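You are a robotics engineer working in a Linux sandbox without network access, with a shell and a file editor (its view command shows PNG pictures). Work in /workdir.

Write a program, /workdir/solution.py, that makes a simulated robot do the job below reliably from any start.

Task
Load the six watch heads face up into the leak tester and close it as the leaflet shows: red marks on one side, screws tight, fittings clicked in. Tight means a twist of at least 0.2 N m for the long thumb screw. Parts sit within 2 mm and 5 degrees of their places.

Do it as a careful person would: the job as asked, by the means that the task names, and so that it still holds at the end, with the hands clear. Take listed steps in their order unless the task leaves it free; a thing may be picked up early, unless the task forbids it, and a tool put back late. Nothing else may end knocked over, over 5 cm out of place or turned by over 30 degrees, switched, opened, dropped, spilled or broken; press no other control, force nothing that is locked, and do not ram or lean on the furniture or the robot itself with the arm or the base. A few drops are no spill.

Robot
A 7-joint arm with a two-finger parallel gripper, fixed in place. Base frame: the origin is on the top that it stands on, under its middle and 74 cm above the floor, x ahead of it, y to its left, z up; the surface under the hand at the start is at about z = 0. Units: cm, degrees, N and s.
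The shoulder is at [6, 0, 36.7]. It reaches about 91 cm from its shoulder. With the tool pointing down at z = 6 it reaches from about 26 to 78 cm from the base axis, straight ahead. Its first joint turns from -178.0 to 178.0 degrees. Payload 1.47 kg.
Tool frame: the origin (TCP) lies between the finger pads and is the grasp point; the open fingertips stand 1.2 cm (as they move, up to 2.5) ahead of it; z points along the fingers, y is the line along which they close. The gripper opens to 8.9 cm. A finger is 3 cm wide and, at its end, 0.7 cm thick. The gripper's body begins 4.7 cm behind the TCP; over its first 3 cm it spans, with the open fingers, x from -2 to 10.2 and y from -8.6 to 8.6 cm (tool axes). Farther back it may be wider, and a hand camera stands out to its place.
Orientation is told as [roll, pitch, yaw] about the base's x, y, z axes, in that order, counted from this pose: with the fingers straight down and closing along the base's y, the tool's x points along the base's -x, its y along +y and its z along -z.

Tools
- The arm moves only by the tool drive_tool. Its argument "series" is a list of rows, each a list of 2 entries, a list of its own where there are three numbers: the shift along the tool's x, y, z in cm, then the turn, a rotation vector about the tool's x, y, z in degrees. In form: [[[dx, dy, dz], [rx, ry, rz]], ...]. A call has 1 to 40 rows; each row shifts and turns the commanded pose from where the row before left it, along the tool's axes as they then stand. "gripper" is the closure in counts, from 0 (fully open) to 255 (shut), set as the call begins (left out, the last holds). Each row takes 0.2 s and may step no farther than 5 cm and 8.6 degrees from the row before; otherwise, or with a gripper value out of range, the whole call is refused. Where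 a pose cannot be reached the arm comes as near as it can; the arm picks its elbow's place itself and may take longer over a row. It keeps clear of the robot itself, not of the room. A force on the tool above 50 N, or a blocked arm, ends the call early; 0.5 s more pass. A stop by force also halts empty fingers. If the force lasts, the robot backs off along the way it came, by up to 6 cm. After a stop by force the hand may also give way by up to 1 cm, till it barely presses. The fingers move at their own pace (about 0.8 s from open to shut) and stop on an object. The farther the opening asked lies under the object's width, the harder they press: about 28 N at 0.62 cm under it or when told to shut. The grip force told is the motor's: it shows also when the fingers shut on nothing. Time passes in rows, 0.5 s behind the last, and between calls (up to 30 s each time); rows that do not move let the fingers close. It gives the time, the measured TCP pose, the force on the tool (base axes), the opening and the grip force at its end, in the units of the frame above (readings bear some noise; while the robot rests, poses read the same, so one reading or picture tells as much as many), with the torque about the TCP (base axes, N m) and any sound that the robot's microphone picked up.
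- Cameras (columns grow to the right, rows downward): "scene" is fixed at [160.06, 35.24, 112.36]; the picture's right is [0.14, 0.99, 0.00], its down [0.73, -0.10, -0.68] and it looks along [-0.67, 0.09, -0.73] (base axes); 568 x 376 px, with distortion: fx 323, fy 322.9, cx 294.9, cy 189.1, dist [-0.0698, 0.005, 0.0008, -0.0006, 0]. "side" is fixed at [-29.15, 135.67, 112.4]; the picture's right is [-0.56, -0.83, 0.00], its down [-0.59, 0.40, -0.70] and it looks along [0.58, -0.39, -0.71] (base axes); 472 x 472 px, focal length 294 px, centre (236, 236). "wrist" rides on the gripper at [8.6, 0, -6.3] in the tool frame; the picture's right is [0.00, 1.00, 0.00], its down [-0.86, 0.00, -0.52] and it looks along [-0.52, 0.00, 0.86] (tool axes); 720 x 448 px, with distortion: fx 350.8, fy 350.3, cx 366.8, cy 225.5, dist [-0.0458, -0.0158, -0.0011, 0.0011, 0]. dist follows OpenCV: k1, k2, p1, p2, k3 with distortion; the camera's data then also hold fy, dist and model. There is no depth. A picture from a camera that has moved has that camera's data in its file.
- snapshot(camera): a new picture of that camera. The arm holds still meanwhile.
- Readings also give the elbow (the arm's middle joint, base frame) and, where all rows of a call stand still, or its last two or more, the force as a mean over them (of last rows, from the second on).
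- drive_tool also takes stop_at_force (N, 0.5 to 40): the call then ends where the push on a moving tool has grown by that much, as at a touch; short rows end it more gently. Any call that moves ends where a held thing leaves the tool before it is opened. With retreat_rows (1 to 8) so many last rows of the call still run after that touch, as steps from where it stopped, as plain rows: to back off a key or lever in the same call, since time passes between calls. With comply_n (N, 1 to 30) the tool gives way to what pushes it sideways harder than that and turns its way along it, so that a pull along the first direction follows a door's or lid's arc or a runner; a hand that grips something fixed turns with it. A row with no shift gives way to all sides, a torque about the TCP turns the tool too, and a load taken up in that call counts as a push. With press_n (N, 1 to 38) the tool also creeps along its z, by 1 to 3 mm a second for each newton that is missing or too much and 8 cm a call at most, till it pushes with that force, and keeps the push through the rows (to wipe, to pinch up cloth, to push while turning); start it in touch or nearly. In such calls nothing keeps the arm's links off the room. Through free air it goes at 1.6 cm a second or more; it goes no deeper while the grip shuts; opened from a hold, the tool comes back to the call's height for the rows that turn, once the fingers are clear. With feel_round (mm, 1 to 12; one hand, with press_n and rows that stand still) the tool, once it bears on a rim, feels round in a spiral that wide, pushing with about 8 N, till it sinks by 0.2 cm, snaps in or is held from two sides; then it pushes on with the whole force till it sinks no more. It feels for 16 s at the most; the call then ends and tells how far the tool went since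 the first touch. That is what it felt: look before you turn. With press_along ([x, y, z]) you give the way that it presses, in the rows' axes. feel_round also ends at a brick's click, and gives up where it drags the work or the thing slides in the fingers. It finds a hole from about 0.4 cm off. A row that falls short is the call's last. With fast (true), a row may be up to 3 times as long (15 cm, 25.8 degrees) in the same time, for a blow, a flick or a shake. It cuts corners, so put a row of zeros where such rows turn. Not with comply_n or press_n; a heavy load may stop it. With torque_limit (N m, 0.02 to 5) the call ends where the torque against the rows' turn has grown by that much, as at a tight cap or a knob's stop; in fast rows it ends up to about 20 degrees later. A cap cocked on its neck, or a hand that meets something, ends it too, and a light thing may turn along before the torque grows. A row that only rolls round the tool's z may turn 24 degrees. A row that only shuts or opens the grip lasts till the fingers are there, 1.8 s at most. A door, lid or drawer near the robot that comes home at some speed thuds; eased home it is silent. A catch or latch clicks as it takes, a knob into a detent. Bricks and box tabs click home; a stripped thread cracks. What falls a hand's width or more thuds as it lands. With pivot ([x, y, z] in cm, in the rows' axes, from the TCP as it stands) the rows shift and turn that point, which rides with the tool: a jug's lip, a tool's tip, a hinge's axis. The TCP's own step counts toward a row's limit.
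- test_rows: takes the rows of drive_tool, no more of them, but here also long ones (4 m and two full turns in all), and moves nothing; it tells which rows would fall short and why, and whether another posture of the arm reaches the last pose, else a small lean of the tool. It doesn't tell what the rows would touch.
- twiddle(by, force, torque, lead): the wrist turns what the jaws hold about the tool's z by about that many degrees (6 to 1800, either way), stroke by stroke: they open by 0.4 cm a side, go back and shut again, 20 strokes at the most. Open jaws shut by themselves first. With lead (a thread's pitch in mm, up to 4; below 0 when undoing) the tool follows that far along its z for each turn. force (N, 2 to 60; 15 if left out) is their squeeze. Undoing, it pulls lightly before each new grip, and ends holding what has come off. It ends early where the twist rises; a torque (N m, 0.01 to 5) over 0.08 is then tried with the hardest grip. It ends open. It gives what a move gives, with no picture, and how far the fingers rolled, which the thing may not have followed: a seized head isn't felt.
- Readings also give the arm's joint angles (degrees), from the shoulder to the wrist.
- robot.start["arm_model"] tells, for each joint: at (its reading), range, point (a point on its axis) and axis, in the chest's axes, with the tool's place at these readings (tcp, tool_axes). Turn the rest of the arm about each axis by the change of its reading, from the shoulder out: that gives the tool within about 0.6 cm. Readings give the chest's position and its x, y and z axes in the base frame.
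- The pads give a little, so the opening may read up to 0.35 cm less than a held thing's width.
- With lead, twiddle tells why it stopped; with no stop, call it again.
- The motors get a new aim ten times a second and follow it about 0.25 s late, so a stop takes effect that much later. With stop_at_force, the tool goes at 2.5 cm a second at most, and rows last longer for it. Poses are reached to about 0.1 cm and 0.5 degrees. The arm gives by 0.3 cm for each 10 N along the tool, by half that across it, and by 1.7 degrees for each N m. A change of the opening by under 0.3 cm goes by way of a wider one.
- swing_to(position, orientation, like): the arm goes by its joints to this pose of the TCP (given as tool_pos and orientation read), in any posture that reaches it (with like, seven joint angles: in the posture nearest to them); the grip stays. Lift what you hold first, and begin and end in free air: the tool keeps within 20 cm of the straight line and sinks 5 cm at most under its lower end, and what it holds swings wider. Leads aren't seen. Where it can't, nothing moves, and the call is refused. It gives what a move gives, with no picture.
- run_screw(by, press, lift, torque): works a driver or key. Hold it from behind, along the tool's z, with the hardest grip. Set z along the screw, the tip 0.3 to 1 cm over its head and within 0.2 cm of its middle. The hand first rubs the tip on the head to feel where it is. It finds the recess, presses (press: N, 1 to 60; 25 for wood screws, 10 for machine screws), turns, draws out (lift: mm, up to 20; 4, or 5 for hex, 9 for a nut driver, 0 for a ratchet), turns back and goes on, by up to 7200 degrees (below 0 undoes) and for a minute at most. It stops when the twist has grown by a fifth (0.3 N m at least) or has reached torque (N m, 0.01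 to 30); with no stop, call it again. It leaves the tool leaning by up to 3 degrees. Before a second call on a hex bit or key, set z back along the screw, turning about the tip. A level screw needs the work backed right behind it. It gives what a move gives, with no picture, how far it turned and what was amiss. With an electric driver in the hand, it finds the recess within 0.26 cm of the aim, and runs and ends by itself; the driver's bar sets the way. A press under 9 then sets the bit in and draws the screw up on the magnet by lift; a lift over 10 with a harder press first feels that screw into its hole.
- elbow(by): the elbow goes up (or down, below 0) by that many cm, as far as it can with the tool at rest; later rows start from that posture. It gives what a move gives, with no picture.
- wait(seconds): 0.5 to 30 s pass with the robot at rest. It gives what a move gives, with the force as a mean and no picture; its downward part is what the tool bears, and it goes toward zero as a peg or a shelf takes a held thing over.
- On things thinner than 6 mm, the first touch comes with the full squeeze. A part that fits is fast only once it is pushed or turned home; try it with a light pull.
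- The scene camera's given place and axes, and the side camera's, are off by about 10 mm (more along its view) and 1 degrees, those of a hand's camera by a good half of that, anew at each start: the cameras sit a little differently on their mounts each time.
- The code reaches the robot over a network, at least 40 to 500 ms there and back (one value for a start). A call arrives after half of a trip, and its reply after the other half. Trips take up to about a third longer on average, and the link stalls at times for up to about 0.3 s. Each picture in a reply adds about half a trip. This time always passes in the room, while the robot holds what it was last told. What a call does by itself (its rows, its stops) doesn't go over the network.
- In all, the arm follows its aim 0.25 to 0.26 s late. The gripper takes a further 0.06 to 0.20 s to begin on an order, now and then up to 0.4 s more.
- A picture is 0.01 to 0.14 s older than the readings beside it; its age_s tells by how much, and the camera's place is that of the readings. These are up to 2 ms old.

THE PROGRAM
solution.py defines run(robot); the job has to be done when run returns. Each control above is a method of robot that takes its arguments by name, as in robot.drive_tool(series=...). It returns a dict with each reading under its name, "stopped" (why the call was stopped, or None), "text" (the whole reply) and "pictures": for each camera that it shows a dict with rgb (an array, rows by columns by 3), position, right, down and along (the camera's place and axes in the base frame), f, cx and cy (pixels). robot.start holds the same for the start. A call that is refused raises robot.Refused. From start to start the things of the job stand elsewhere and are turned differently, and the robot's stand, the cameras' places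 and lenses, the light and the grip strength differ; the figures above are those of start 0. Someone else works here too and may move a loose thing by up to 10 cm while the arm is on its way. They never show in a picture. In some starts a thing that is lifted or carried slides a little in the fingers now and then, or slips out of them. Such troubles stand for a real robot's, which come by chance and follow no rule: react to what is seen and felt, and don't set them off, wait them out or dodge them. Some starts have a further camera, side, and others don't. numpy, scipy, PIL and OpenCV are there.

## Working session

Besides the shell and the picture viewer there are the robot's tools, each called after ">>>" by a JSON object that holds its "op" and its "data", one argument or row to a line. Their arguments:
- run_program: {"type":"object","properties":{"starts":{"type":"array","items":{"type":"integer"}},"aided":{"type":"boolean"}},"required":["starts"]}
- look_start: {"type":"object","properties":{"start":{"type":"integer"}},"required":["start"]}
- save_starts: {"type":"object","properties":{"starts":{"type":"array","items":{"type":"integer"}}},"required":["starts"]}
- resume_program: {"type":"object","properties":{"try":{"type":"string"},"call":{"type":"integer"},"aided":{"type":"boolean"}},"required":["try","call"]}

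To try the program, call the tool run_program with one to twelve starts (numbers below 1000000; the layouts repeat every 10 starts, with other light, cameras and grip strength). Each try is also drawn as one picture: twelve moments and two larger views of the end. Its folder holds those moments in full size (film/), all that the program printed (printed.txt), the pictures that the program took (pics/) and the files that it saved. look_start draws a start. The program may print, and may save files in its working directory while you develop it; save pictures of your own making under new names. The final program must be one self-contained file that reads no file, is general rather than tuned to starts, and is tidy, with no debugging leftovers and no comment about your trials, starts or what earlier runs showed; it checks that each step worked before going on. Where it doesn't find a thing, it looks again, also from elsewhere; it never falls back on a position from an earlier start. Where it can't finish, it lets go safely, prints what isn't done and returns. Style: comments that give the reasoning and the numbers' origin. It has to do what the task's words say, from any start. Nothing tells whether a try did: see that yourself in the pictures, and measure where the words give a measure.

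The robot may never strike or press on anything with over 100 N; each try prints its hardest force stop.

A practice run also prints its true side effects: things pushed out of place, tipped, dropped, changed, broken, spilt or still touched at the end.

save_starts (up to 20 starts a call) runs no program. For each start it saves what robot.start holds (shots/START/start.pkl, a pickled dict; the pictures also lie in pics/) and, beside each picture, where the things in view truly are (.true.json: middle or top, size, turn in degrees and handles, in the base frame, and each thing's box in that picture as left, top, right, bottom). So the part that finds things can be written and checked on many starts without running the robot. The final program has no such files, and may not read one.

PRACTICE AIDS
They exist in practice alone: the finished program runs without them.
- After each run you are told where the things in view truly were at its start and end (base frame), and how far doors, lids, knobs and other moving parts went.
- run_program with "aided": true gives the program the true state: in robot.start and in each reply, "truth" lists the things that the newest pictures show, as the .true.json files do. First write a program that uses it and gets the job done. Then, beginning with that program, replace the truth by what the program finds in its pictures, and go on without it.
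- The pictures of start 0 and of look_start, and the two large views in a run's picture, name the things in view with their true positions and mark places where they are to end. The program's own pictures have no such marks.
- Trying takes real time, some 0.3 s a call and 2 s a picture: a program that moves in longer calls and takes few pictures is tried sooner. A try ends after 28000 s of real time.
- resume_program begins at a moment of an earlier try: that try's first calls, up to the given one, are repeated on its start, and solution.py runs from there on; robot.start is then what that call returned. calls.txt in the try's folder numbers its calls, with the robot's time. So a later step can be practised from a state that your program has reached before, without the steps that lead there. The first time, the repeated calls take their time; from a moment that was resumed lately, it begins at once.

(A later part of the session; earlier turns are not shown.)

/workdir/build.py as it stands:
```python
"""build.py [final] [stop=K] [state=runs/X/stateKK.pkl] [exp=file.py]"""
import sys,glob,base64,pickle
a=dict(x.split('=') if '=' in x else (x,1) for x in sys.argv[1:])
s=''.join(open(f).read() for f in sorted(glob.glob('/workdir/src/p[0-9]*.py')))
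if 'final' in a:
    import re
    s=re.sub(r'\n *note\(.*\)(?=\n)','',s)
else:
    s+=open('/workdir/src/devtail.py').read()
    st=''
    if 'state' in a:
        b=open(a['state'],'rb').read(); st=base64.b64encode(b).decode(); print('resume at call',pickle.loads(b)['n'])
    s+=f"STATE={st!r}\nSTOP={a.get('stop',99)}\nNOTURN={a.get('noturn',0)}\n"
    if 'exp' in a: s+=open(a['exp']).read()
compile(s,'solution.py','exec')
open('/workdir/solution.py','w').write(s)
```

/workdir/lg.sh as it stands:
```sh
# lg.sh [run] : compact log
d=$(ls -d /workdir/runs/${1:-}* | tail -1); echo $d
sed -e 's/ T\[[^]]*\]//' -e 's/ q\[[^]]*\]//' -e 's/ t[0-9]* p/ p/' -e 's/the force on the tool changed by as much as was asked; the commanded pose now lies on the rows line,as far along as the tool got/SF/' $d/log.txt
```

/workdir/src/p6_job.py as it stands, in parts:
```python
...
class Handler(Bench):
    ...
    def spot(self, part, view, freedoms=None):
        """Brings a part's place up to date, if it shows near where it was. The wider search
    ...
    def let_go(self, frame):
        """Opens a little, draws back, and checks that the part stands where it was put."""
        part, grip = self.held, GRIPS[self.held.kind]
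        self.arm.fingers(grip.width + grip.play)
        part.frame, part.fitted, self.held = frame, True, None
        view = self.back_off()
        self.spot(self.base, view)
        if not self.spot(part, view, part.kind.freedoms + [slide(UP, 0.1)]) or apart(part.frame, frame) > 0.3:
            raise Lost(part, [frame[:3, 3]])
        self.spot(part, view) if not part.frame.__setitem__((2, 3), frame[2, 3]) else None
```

>>> {"op": "resume_program", "data": {
  "try": "016_start3",
  "call": 179,
  "aided": true
}}

```text
start 3: the program ran to its end; ended at 357 s after 21 calls; force stops 0; side effects: none; picture: runs/017_start3/film.png
truly, at the start (base frame, cm): round watch rack middle [86.7, 3.6, 1.8], turned 179.0 degrees; round watch rack middle [72.3, 3.9, 1.8], turned 179.0 degrees; clear chamber tube middle [71.0, -10.6, 3.1], turned 179.0 degrees; blue chamber lid middle [86.6, -11.0, 2.2], turned 179.0 degrees; sealed watch head middle [35.0, 5.2, 1.5], turned -110.0 degrees; sealed watch head middle [27.5, 5.2, 1.5], turned -87.0 degrees; sealed watch head middle [20.0, 5.2, 1.5], turned -64.0 degrees; sealed watch head middle [35.0, -1.8, 1.5], turned -41.0 degrees; sealed watch head middle [27.5, -1.8, 1.5], turned -18.0 degrees; sealed watch head middle [20.0, -1.8, 1.5], turned 5.0 degrees; long thumb screw middle [35.9, -16.5, 4.4], turned -180.0 degrees; long thumb screw middle [30.3, -16.5, 4.4], turned -180.0 degrees; long thumb screw middle [24.7, -16.5, 4.4], turned -180.0 degrees; long thumb screw middle [19.1, -16.5, 4.4], turned -180.0 degrees; pressure gauge middle [27.5, -9.5, 2.4], turned -180.0 degrees; red bleed valve middle [35.0, -9.5, 2.3], turned -180.0 degrees
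truly, at the end (base frame, cm): round watch rack middle [50.9, -9.0, 4.2], turned 180.0 degrees; round watch rack middle [51.0, -9.0, 2.4], turned -180.0 degrees; clear chamber tube middle [51.0, -8.9, 3.7], turned 179.0 degrees; blue chamber lid middle [86.6, -11.0, 2.2], turned 179.0 degrees; sealed watch head middle [53.5, -7.4, 2.0], turned -89.0 degrees; sealed watch head middle [51.0, -11.9, 3.8], turned -158.0 degrees; sealed watch head middle [48.5, -7.5, 3.8], turned -103.0 degrees; sealed watch head middle [50.9, -11.9, 2.0], turned -100.0 degrees; sealed watch head middle [48.5, -7.5, 2.0], turned -47.0 degrees; sealed watch head middle [53.5, -7.5, 3.8], turned 36.0 degrees; long thumb screw middle [30.3, -16.5, 4.4], turned -180.0 degrees; long thumb screw middle [24.7, -16.5, 4.4], turned -180.0 degrees; long thumb screw middle [19.1, -16.5, 4.4], turned -180.0 degrees; pressure gauge middle [27.5, -9.5, 2.4], turned -180.0 degrees; red bleed valve middle [35.0, -9.5, 2.3], turned -180.0 degrees; black hand pump middle [20.0, -9.5, 4.8], turned -180.0 degrees
```

```bash
cd /workdir; d=$(ls -d runs/* | tail -1); grep -v '^#T' $d/log.txt | sed -e 's/ T\[[^]]*\]//' -e 's/ F\[[^]]*\]//' | cut -c1-150
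```

```text
# === STEP 10 stack chamber tube call 179
# UNTWIST [13.3, 57.1, -42.7, 84.3, -142.7, -70.4, 160.9]
180 drive {n6} t318 p[48.14,-7.29,36.05] o[0.0,-15.1,160.6] w8.88 q[6,38,-32,67,-162,-95,176] 
181 swing {} t322 p[70.97,-5.25,36.01] o[-0.1,-0.1,-180.0] w8.88 q[-5,40,0,55,0,85,-4] 
182 drive {n9} t325 p[71.0,-5.28,12.55] o[-0.1,-0.1,180.0] w8.88 q[-5,50,0,78,0,53,-4] 
183 snap
# spot chamber tube <[ 70.94 -10.62   0.6 ] y-0.0 l0.0 m0.78 n223> [ 0.02 -0.02  0.  ]
184 drive {n1,g201} t327 p[71.0,-5.28,12.56] o[-0.1,-0.1,180.0] w1.86 q[-5,49,0,78,0,53,-4] 
185 drive {n1} t329 p[71.02,-5.4,9.15] o[-0.1,-0.1,180.0] w1.86 q[-5,53,0,77,0,50,-5] 
186 drive {n7,sf6} t332 p[70.98,-5.37,6.5] o[-0.1,-0.1,180.0] w1.86 q[-5,56,0,77,0,47,-5] 
187 drive {n1,g255} t333 p[70.98,-5.34,6.51] o[-0.1,0.0,-180.0] w0.56 q[-5,56,0,77,0,47,-5] 
188 drive {n2} t334 p[70.98,-5.28,8.04] o[-0.1,-0.1,180.0] w0.56 q[-5,54,0,77,0,49,-5] 
189 drive {n10} t337 p[51.06,-3.67,12.58] o[-0.2,-0.1,180.0] w0.56 q[-5,18,0,132,0,30,-5] 
190 snap
# held <[51.05 -8.95  6.61] y0.0 l0.3 m0.72 n163> [-0.03  0.04 -0.04] [-0.05 -0.31  0.  ]
# holder tester base <[50.98 -8.95  0.  ] y180.0 l0.0 m0.93 n142> [0.02 0.01 0.  ]
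191 drive {n3} t339 p[51.03,-3.61,11.49] o[-0.3,0.3,179.9] w0.56 q[-5,19,0,133,0,28,-5] 
192 drive {n1} t340 p[50.91,-3.72,11.45] o[-0.3,0.3,179.9] w0.56 q[-5,19,0,133,0,28,-5] 
193 drive {n1} t341 p[50.92,-3.71,11.45] o[-0.3,0.3,180.0] w0.56 q[-5,19,0,133,0,28,-5] 
194 drive {n1} t342 p[50.91,-3.59,11.54] o[-0.3,0.3,180.0] w0.56 q[-5,19,0,133,0,28,-5] 
# sink [-0.02  0.07  4.37]
195 drive {n40,sf4} t350 p[50.94,-3.6,7.47] o[-0.2,0.3,180.0] w0.56 q[-5,25,0,132,0,22,-5] 
196 drive {n8,sf4} t353 p[51.0,-3.6,7.11] o[-0.2,0.2,180.0] w0.56 q[-5,26,0,132,0,22,-5] stopped in row 7: SF
# sink [ 0.06  0.05 -0.05]
197 drive {n1,g201} t354 p[50.99,-3.6,7.11] o[-0.2,0.2,180.0] w1.91 q[-5,26,0,132,0,22,-5] 
198 drive {n3} t355 p[50.99,-3.6,9.62] o[-0.2,0.3,180.0] w1.91 q[-5,22,0,133,0,25,-5] 
199 drive {n3,g0} t357 p[50.9,-3.59,13.62] o[-0.1,0.3,180.0] w8.87 q[-5,16,0,133,0,31,-5] 
200 snap
# spot tester base <[50.96 -8.94  0.  ] y179.9 l0.0 m0.92 n122> [0.01 0.02 0.  ]
# spot chamber tube <[51.01 -8.85  1.17] y-0.0 l0.0 m0.71 n112> [ 0.06  0.11 -0.03]
# spot chamber tube <[51.02 -8.83  1.2 ] y-0.0 l0.0 m0.71 n150> [0.01 0.02 0.  ]
```

```bash
cd /workdir; python3 - <<'EOF'
p='src/p6_job.py'; s=open(p).read()
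s=s.replace('''        self.spot(part, view) if not part.frame.__setitem__((2, 3), frame[2, 3]) else None
''','''        part.frame[2, 3] = frame[2, 3]          # the touch tells the height better
        self.spot(part, view)
''')
open(p,'w').write(s)
EOF
python3 build.py noturn=1; cat > sm.sh <<'EOF'
# summary of a batch
for d in /workdir/runs/$1*; do echo "== $(basename $d) $(grep -c UNTWIST $d/log.txt) untwists; last: $(grep STEP $d/log.txt | tail -1)"; sh /workdir/lg.sh $(basename $d) | grep -E 'SLIP|closer|leant|passed its limit|blocked|drive.*OOR|thud|crack|Trouble|Error' | sed -e 's/array(//g' | cut -c1-190; done
EOF
```

```text
(no output)
```

>>> {"op": "run_program", "data": {
  "starts": [20,21,22,23,24,25,26,27],
  "aided": true
}}

```text
start 20: the program ran to its end; ended at 696 s after 441 calls; force stops 0; side effects: none; picture: runs/018_start20/film.png
truly, at the start (base frame, cm): round watch rack middle [86.5, 3.1, 1.8], turned 178.0 degrees; round watch rack middle [72.1, 3.6, 1.8], turned 178.0 degrees; clear chamber tube middle [70.5, -10.9, 3.1], turned 178.0 degrees; blue chamber lid middle [86.1, -11.5, 2.2], turned 178.0 degrees; sealed watch head middle [35.6, 5.9, 1.5], turned -109.0 degrees; sealed watch head middle [28.1, 5.8, 1.5], turned -86.0 degrees; sealed watch head middle [20.6, 5.7, 1.5], turned -63.0 degrees; sealed watch head middle [35.7, -1.1, 1.5], turned -40.0 degrees; sealed watch head middle [28.2, -1.2, 1.5], turned -17.0 degrees; sealed watch head middle [20.7, -1.3, 1.5], turned 6.0 degrees; long thumb screw middle [36.7, -15.8, 4.4], turned -179.0 degrees; long thumb screw middle [31.1, -15.9, 4.4], turned -179.0 degrees; long thumb screw middle [25.5, -16.0, 4.4], turned -179.0 degrees; long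 thumb screw middle [19.9, -16.0, 4.4], turned -179.0 degrees; pressure gauge middle [28.3, -8.9, 2.4], turned -179.0 degrees; red bleed valve middle [35.8, -8.8, 2.3], turned -179.0 degrees
truly, at the end (base frame, cm): round watch rack middle [51.0, -8.9, 4.2], turned -179.0 degrees; round watch rack middle [51.0, -9.0, 2.4], turned -180.0 degrees; clear chamber tube middle [50.9, -9.0, 3.7], turned 176.0 degrees; blue chamber lid middle [50.9, -8.9, 7.2], turned -180.0 degrees; sealed watch head middle [53.6, -7.5, 2.0], turned -69.0 degrees; sealed watch head middle [51.0, -11.8, 3.8], turned -152.0 degrees; sealed watch head middle [48.5, -7.5, 3.8], turned -103.0 degrees; sealed watch head middle [51.1, -11.8, 2.0], turned -99.0 degrees; sealed watch head middle [48.5, -7.5, 2.0], turned -47.0 degrees; sealed watch head middle [53.5, -7.5, 3.8], turned 55.0 degrees; long thumb screw middle [45.6, -14.4, 5.8], turned -166.0 degrees; long thumb screw middle [56.4, -3.6, 5.8], turned -149.0 degrees; long thumb screw middle [45.6, -3.6, 5.8], turned -157.0 degrees; long thumb screw middle [56.4, -14.4, 5.8], turned -146.0 degrees; pressure gauge middle [50.9, -8.9, 9.5], turned -155.0 degrees; red bleed valve middle [55.0, -8.9, 8.9], turned -131.0 degrees
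LOST watch head 127 
LOST watch head 157 
LOST lid 249 slip

start 21: the program ran to its end; ended at 515 s after 320 calls; force stops 0; side effects: none; picture: runs/018_start21/film.png
truly, at the start (base frame, cm): round watch rack middle [-1.4, -47.3, 1.8], turned -6.0 degrees; round watch rack middle [13.0, -48.7, 1.8], turned -6.0 degrees; clear chamber tube middle [15.4, -34.3, 3.1], turned -6.0 degrees; blue chamber lid middle [-0.1, -32.8, 2.2], turned -6.0 degrees; sealed watch head middle [51.6, -51.1, 1.5], turned 67.0 degrees; sealed watch head middle [59.1, -51.4, 1.5], turned 90.0 degrees; sealed watch head middle [66.6, -51.8, 1.5], turned 113.0 degrees; sealed watch head middle [52.0, -44.1, 1.5], turned 136.0 degrees; sealed watch head middle [59.5, -44.4, 1.5], turned 159.0 degrees; sealed watch head middle [66.9, -44.8, 1.5], turned -178.0 degrees; long thumb screw middle [51.8, -29.3, 4.4], turned -3.0 degrees; long thumb screw middle [57.4, -29.6, 4.4], turned -3.0 degrees; long thumb screw middle [63.0, -29.9, 4.4], turned -3.0 degrees; long thumb screw middle [68.6, -30.2, 4.4], turned -3.0 degrees; pressure gauge middle [59.8, -36.8, 2.4], turned -3.0 degrees; red bleed valve middle [52.3, -36.4, 2.3], turned -3.0 degrees
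truly, at the end (base frame, cm): round watch rack middle [34.1, -36.1, 4.2], turned 1.0 degrees; round watch rack middle [34.0, -36.0, 2.4], turned 0.0 degrees; clear chamber tube middle [34.0, -36.0, 3.7], turned 4.0 degrees; blue chamber lid middle [34.0, -36.0, 7.2], turned 0.0 degrees; sealed watch head middle [31.6, -37.5, 2.0], turned -2.0 degrees; sealed watch head middle [34.0, -33.2, 3.8], turned 51.0 degrees; sealed watch head middle [36.5, -37.4, 3.8], turned 124.0 degrees; sealed watch head middle [34.0, -33.3, 2.0], turned 116.0 degrees; sealed watch head middle [36.6, -37.4, 2.0], turned 169.0 degrees; sealed watch head middle [31.5, -37.6, 3.8], turned 122.0 degrees; long thumb screw middle [39.4, -30.6, 5.8], turned -10.0 degrees; long thumb screw middle [28.6, -41.4, 5.8], turned -16.0 degrees; long thumb screw middle [39.4, -41.4, 5.8], turned -20.0 degrees; long thumb screw middle [28.6, -30.6, 5.8], turned -18.0 degrees; pressure gauge middle [34.0, -36.0, 9.5], turned 7.0 degrees; red bleed valve middle [30.0, -35.9, 8.9], turned 17.0 degrees

start 22: the program ran to its end; ended at 444 s after 291 calls; force stops 0; side effects: lt head5 is still touched; picture: runs/018_start22/film.png
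truly, at the start (base frame, cm): round watch rack middle [0.7, -46.5, 1.8], turned 1.0 degrees; round watch rack middle [15.1, -46.3, 1.8], turned 1.0 degrees; clear chamber tube middle [15.9, -31.7, 3.1], turned 1.0 degrees; blue chamber lid middle [0.3, -31.9, 2.2], turned 1.0 degrees; sealed watch head middle [51.7, -50.8, 1.5], turned 68.0 degrees; sealed watch head middle [59.2, -51.1, 1.5], turned 91.0 degrees; sealed watch head middle [66.7, -51.4, 1.5], turned 114.0 degrees; sealed watch head middle [52.0, -43.8, 1.5], turned 137.0 degrees; sealed watch head middle [59.5, -44.1, 1.5], turned 160.0 degrees; sealed watch head middle [67.0, -44.4, 1.5], turned -177.0 degrees; long thumb screw middle [51.8, -29.0, 4.4], turned -2.0 degrees; long thumb screw middle [57.4, -29.3, 4.4], turned -2.0 degrees; long thumb screw middle [63.0, -29.5, 4.4], turned -2.0 degrees; long thumb screw middle [68.6, -29.8, 4.4], turned -2.0 degrees; pressure gauge middle [59.9, -36.4, 2.4], turned -2.0 degrees; red bleed valve middle [52.4, -36.1, 2.3], turned -2.0 degrees
truly, at the end (base frame, cm): round watch rack middle [34.1, -35.9, 4.3], turned 0.0 degrees; round watch rack middle [34.1, -36.1, 2.4], turned 0.0 degrees; clear chamber tube middle [15.9, -31.7, 3.1], turned 1.0 degrees; blue chamber lid middle [0.3, -31.9, 2.2], turned 1.0 degrees; sealed watch head middle [31.6, -37.6, 2.0], turned -27.0 degrees; sealed watch head middle [34.1, -33.2, 3.6], turned 50.0 degrees; sealed watch head middle [66.7, -51.4, 1.5], turned 114.0 degrees; sealed watch head middle [34.1, -33.3, 2.0], turned 116.0 degrees; sealed watch head middle [36.6, -37.6, 2.0], turned 170.0 degrees; sealed watch head middle [31.7, -37.7, 16.3], turned -177.0 degrees; long thumb screw middle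 [51.8, -29.0, 4.4], turned -2.0 degrees; long thumb screw middle [57.4, -29.3, 4.4], turned -2.0 degrees; long thumb screw middle [63.0, -29.5, 4.4], turned -2.0 degrees; long thumb screw middle [68.6, -29.8, 4.4], turned -2.0 degrees; pressure gauge middle [59.9, -36.4, 2.4], turned -2.0 degrees; red bleed valve middle [52.4, -36.1, 2.3], turned -2.0 degrees
LOST watch head 83 
# === STEP 8 stack watch head call 184 ^^^^
  File "solution.py", line 1098, in enter
    raise Trouble(f"the {self.held.kind.name} does not go in")
<run_path>.Trouble: the watch head does not go in

start 23: the program ran to its end; ended at 584 s after 395 calls; force stops 0; side effects: none; picture: runs/018_start23/film.png
truly, at the start (base frame, cm): round watch rack middle [86.7, 3.6, 1.8], turned 179.0 degrees; round watch rack middle [72.3, 3.9, 1.8], turned 179.0 degrees; clear chamber tube middle [71.0, -10.6, 3.1], turned 179.0 degrees; blue chamber lid middle [86.6, -11.0, 2.2], turned 179.0 degrees; sealed watch head middle [35.0, 5.2, 1.5], turned -110.0 degrees; sealed watch head middle [27.5, 5.2, 1.5], turned -87.0 degrees; sealed watch head middle [20.0, 5.2, 1.5], turned -64.0 degrees; sealed watch head middle [35.0, -1.8, 1.5], turned -41.0 degrees; sealed watch head middle [27.5, -1.8, 1.5], turned -18.0 degrees; sealed watch head middle [20.0, -1.8, 1.5], turned 5.0 degrees; long thumb screw middle [35.9, -16.5, 4.4], turned -180.0 degrees; long thumb screw middle [30.3, -16.5, 4.4], turned -180.0 degrees; long thumb screw middle [24.7, -16.5, 4.4], turned -180.0 degrees; long thumb screw middle [19.1, -16.5, 4.4], turned -180.0 degrees; pressure gauge middle [27.5, -9.5, 2.4], turned -180.0 degrees; red bleed valve middle [35.0, -9.5, 2.3], turned -180.0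 degrees
truly, at the end (base frame, cm): round watch rack middle [51.0, -9.0, 4.2], turned -180.0 degrees; round watch rack middle [51.0, -9.0, 2.4], turned 180.0 degrees; clear chamber tube middle [51.0, -9.0, 3.7], turned -170.0 degrees; blue chamber lid middle [51.1, -9.0, 7.2], turned 180.0 degrees; sealed watch head middle [53.6, -7.5, 2.0], turned -80.0 degrees; sealed watch head middle [51.0, -11.7, 3.8], turned -157.0 degrees; sealed watch head middle [51.1, -11.9, 2.0], turned -96.0 degrees; long thumb screw middle [45.6, -14.4, 5.8], turned -172.0 degrees; long thumb screw middle [56.4, -3.6, 5.8], turned -144.0 degrees; long thumb screw middle [45.6, -3.6, 5.8], turned -157.0 degrees; long thumb screw middle [56.4, -14.4, 5.8], turned -144.0 degrees; pressure gauge middle [51.1, -9.0, 9.5], turned -150.0 degrees; red bleed valve middle [55.1, -9.0, 8.9], turned -132.0 degrees; black hand pump middle [47.1, -8.9, 11.4], turned -160.0 degrees; leak tester base middle [51.0, -9.0, 1.2], turned -180.0 degrees; fittings board middle [27.6, -4.9, 3.2], turned -180.0 degrees

start 24: the program ran to its end; ended at 598 s after 380 calls; force stops 0; side effects: none; picture: runs/018_start24/film.png
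truly, at the start (base frame, cm): round watch rack middle [87.1, 0.7, 1.8], turned 179.0 degrees; round watch rack middle [72.7, 0.8, 1.8], turned 179.0 degrees; clear chamber tube middle [71.6, -13.8, 3.1], turned 179.0 degrees; blue chamber lid middle [87.2, -13.9, 2.2], turned 179.0 degrees; sealed watch head middle [35.4, 6.2, 1.5], turned -114.0 degrees; sealed watch head middle [27.9, 6.7, 1.5], turned -91.0 degrees; sealed watch head middle [20.4, 7.2, 1.5], turned -68.0 degrees; sealed watch head middle [34.9, -0.8, 1.5], turned -45.0 degrees; sealed watch head middle [27.4, -0.3, 1.5], turned -22.0 degrees; sealed watch head middle [19.9, 0.2, 1.5], turned 1.0 degrees; long thumb screw middle [34.9, -15.5, 4.4], turned 176.0 degrees; long thumb screw middle [29.3, -15.1, 4.4], turned 176.0 degrees; long thumb screw middle [23.7, -14.8, 4.4], turned 176.0 degrees; long thumb screw middle [18.1, -14.4, 4.4], turned 176.0 degrees; pressure gauge middle [26.9, -8.0, 2.4], turned 176.0 degrees; red bleed valve middle [34.4, -8.4, 2.3], turned 176.0 degrees
truly, at the end (base frame, cm): round watch rack middle [51.0, -9.1, 4.2], turned 180.0 degrees; round watch rack middle [51.0, -9.1, 2.4], turned 180.0 degrees; clear chamber tube middle [51.0, -9.0, 3.7], turned -170.0 degrees; blue chamber lid middle [50.9, -9.0, 7.2], turned 180.0 degrees; sealed watch head middle [53.4, -7.6, 2.0], turned -74.0 degrees; sealed watch head middle [51.0, -11.9, 3.8], turned -171.0 degrees; sealed watch head middle [48.5, -7.5, 3.8], turned -118.0 degrees; sealed watch head middle [51.0, -11.9, 2.0], turned -105.0 degrees; sealed watch head middle [48.5, -7.6, 2.0], turned -52.0 degrees; sealed watch head middle [53.4, -7.6, 3.8], turned 42.0 degrees; long thumb screw middle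 [45.6, -14.4, 5.8], turned -173.0 degrees; long thumb screw middle [56.4, -3.7, 5.8], turned -153.0 degrees; long thumb screw middle [45.6, -3.6, 5.8], turned -156.0 degrees; long thumb screw middle [56.4, -14.5, 5.8], turned -155.0 degrees; pressure gauge middle [50.9, -9.0, 9.5], turned -114.0 degrees; red bleed valve middle [55.0, -9.0, 8.9], turned -144.0 degrees
LOST watch head 129 
LOST pressure gauge 345

start 25: the program ran to its end; ended at 570 s after 345 calls; force stops 0; side effects: none; picture: runs/018_start25/film.png
truly, at the start (base frame, cm): round watch rack middle [45.8, -61.4, 1.8], turned 93.0 degrees; round watch rack middle [45.1, -47.0, 1.8], turned 93.0 degrees; clear chamber tube middle [30.5, -46.7, 3.1], turned 93.0 degrees; blue chamber lid middle [31.2, -62.3, 2.2], turned 93.0 degrees; sealed watch head middle [51.8, -8.9, 1.5], turned 162.0 degrees; sealed watch head middle [51.5, -1.4, 1.5], turned -175.0 degrees; sealed watch head middle [51.2, 6.0, 1.5], turned -152.0 degrees; sealed watch head middle [44.8, -9.2, 1.5], turned -129.0 degrees; sealed watch head middle [44.5, -1.7, 1.5], turned -106.0 degrees; sealed watch head middle [44.2, 5.8, 1.5], turned -83.0 degrees; long thumb screw middle [30.2, -10.8, 4.4], turned 92.0 degrees; long thumb screw middle [29.9, -5.2, 4.4], turned 92.0 degrees; long thumb screw middle [29.7, 0.4, 4.4], turned 92.0 degrees; long thumb screw middle [29.4, 6.0, 4.4], turned 92.0 degrees; pressure gauge middle [36.8, -2.1, 2.4], turned 92.0 degrees; red bleed valve middle [37.1, -9.6, 2.3], turned 92.0 degrees
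truly, at the end (base frame, cm): round watch rack middle [36.0, -26.0, 4.2], turned 90.0 degrees; round watch rack middle [36.0, -26.0, 2.4], turned 90.0 degrees; clear chamber tube middle [36.0, -26.0, 3.7], turned 132.0 degrees; blue chamber lid middle [35.9, -25.9, 7.2], turned 90.0 degrees; sealed watch head middle [37.4, -28.5, 2.0], turned 133.0 degrees; sealed watch head middle [33.2, -26.0, 3.8], turned 156.0 degrees; sealed watch head middle [37.4, -23.5, 3.8], turned 78.0 degrees; sealed watch head middle [33.1, -25.9, 2.0], turned -148.0 degrees; sealed watch head middle [37.5, -23.5, 2.0], turned 135.0 degrees; sealed watch head middle [37.5, -28.5, 3.8], turned -123.0 degrees; long thumb screw middle [30.6, -20.6, 5.8], turned 92.0 degrees; long thumb screw middle [41.4, -31.4, 5.8], turned 53.0 degrees; long thumb screw middle [41.4, -20.6, 5.8], turned 63.0 degrees; long thumb screw middle [30.6, -31.4, 5.8], turned 29.0 degrees; pressure gauge middle [35.9, -25.9, 9.5], turned 23.0 degrees; red bleed valve middle [35.9, -30.0, 8.9], turned 31.0 degrees

start 26: the program ran to its end; ended at 572 s after 359 calls; force stops 0; side effects: none; picture: runs/018_start26/film.png
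truly, at the start (base frame, cm): round watch rack middle [84.9, 1.5, 1.8], turned -178.0 degrees; round watch rack middle [70.5, 1.0, 1.8], turned -178.0 degrees; clear chamber tube middle [70.0, -13.6, 3.1], turned -178.0 degrees; blue chamber lid middle [85.6, -13.1, 2.2], turned -178.0 degrees; sealed watch head middle [35.0, 5.2, 1.5], turned -110.0 degrees; sealed watch head middle [27.5, 5.2, 1.5], turned -87.0 degrees; sealed watch head middle [20.0, 5.2, 1.5], turned -64.0 degrees; sealed watch head middle [35.0, -1.8, 1.5], turned -41.0 degrees; sealed watch head middle [27.5, -1.8, 1.5], turned -18.0 degrees; sealed watch head middle [20.0, -1.8, 1.5], turned 5.0 degrees; long thumb screw middle [35.9, -16.5, 4.4], turned -180.0 degrees; long thumb screw middle [30.3, -16.5, 4.4], turned -180.0 degrees; pressure gauge middle [27.5, -9.5, 2.4], turned -180.0 degrees; red bleed valve middle [35.0, -9.5, 2.3], turned -180.0 degrees; black hand pump middle [20.0, -9.5, 4.8], turned -180.0 degrees; leak tester base middle [51.0, -9.0, 1.2], turned 180.0 degrees
truly, at the end (base frame, cm): round watch rack middle [51.0, -9.1, 4.2], turned 180.0 degrees; round watch rack middle [51.0, -9.1, 2.4], turned 180.0 degrees; clear chamber tube middle [51.0, -9.0, 3.7], turned -170.0 degrees; blue chamber lid middle [50.9, -9.0, 7.2], turned 180.0 degrees; sealed watch head middle [53.4, -7.6, 2.0], turned -80.0 degrees; sealed watch head middle [51.0, -12.0, 3.8], turned -158.0 degrees; sealed watch head middle [48.5, -7.7, 3.8], turned -103.0 degrees; sealed watch head middle [51.0, -12.0, 2.0], turned -100.0 degrees; sealed watch head middle [48.6, -7.7, 2.0], turned -41.0 degrees; sealed watch head middle [53.5, -7.6, 3.8], turned 35.0 degrees; long thumb screw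 middle [45.6, -14.4, 5.8], turned -168.0 degrees; long thumb screw middle [56.5, -3.7, 5.8], turned -148.0 degrees; long thumb screw middle [45.7, -3.6, 5.8], turned -157.0 degrees; long thumb screw middle [56.4, -14.5, 5.8], turned -145.0 degrees; pressure gauge middle [50.9, -9.0, 9.5], turned -141.0 degrees; red bleed valve middle [55.0, -9.0, 8.9], turned -121.0 degrees
LOST watch head 83

start 27: the program ran to its end; ended at 34 s after 26 calls; force stops 0; side effects: none; picture: runs/018_start27/film.png
truly, at the start (base frame, cm): round watch rack middle [76.0, -9.8, 1.8], turned 139.0 degrees; round watch rack middle [65.1, -0.4, 1.8], turned 139.0 degrees; clear chamber tube middle [54.8, -10.9, 3.1], turned 139.0 degrees; blue chamber lid middle [66.6, -21.0, 2.2], turned 139.0 degrees; sealed watch head middle [40.7, 31.8, 1.5], turned -155.0 degrees; sealed watch head middle [35.4, 37.1, 1.5], turned -132.0 degrees; sealed watch head middle [30.1, 42.4, 1.5], turned -109.0 degrees; sealed watch head middle [35.7, 26.8, 1.5], turned -86.0 degrees; sealed watch head middle [30.4, 32.2, 1.5], turned -63.0 degrees; sealed watch head middle [25.1, 37.5, 1.5], turned -40.0 degrees; long thumb screw middle [26.0, 15.8, 4.4], turned 135.0 degrees; long thumb screw middle [22.0, 19.8, 4.4], turned 135.0 degrees; long thumb screw middle [18.0, 23.7, 4.4], turned 135.0 degrees; long thumb screw middle [14.1, 27.7, 4.4], turned 135.0 degrees; pressure gauge middle [25.0, 26.7, 2.4], turned 135.0 degrees; red bleed valve middle [30.3, 21.4, 2.3], turned 135.0 degrees
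truly, at the end (base frame, cm): round watch rack middle [76.0, -9.8, 1.8], turned 139.0 degrees; round watch rack middle [65.1, -0.4, 1.8], turned 139.0 degrees; clear chamber tube middle [54.8, -10.9, 3.1], turned 139.0 degrees; blue chamber lid middle [66.6, -21.0, 2.2], turned 139.0 degrees; sealed watch head middle [40.7, 31.8, 1.5], turned -155.0 degrees; sealed watch head middle [35.4, 37.1, 1.5], turned -132.0 degrees; sealed watch head middle [30.1, 42.4, 1.5], turned -109.0 degrees; sealed watch head middle [35.7, 26.8, 1.5], turned -86.0 degrees; sealed watch head middle [30.4, 32.2, 1.5], turned -63.0 degrees; sealed watch head middle [25.1, 37.5, 1.5], turned -40.0 degrees; long thumb screw middle [26.0, 15.8, 4.4], turned 135.0 degrees; long thumb screw middle [22.0, 19.8, 4.4], turned 135.0 degrees; long thumb screw middle [18.0, 23.7, 4.4], turned 135.0 degrees; long thumb screw middle [14.1, 27.7, 4.4], turned 135.0 degrees; pressure gauge middle [25.0, 26.7, 2.4], turned 135.0 degrees; red bleed valve middle [30.3, 21.4, 2.3], turned 135.0 degrees
# === STEP 0 find_base  call 0           ~~~~~~~~~~~~^^
Refused: it found no way there; nothing moved
```

```bash
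cd /workdir; sh sm.sh 018
```

```text
== 018_start20 0 untwists; last: # === STEP 18 click_in pressure gauge call 421
# closer <[31.1   1.27  0.58] y0.0 l0.3 m0.98 n285> <[31.1   1.27  0.58] y0.0 l0.0 m0.98 n285>
# closer <[ 51.15 -11.92   3.07] y0.0 l6.9 m0.97 n259> <[ 51.15 -12.01   3.06] y0.0 l0.0 m0.96 n247>
# SLIP lid [[ 70.48, -10.84,   0.  ]), [ 86.14, -11.48,   0.  ])]
# closer <[ 85.95 -11.1    0.61] y-179.5 l0.1 m0.96 n582> <[ 85.95 -11.1    0.61] y-179.5 l0.0 m0.96 n582>
== 018_start21 0 untwists; last: # === STEP 18 click_in pressure gauge call 303
== 018_start22 0 untwists; last: # === STEP 8 stack watch head call 184
# closer <[ 54.68 -45.97   0.64] y0.0 l0.7 m0.97 n283> <[ 54.69 -45.96   0.64] y0.0 l0.0 m0.97 n284>
    raise Trouble(f"the {self.held.kind.name} does not go in")
<run_path>.Trouble: the watch head does not go in
== 018_start23 0 untwists; last: # === STEP 18 click_in pressure gauge call 375
== 018_start24 1 untwists; last: # === STEP 18 click_in pressure gauge call 342
# closer <[24.36  1.27  0.6 ] y0.0 l0.2 m0.99 n285> <[24.37  1.26  0.6 ] y0.0 l0.0 m0.99 n286>
165 drive {n14} p[20.05,6.95,5.77] o[0.2,-14.9,-149.8] F[-0.9,-0.1,-0.9] w3.88 stops so far: 1 | stopped in row 2: the arm was blocked (arm near the robots body); the commanded pose is now t
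# closer <[26.71 -8.03  0.86] y0.0 l4.3 m0.86 n180> <[26.94 -8.01  0.93] y0.0 l0.0 m0.76 n180>
== 018_start25 0 untwists; last: # === STEP 18 click_in pressure gauge call 327
== 018_start26 0 untwists; last: # === STEP 18 click_in pressure gauge call 341
# closer <[32.27 -3.97  0.63] y-0.0 l0.4 m1.00 n284> <[32.27 -3.97  0.63] y-0.0 l0.0 m1.00 n284>
== 018_start27 0 untwists; last: # === STEP 0 find_base  call 0
```

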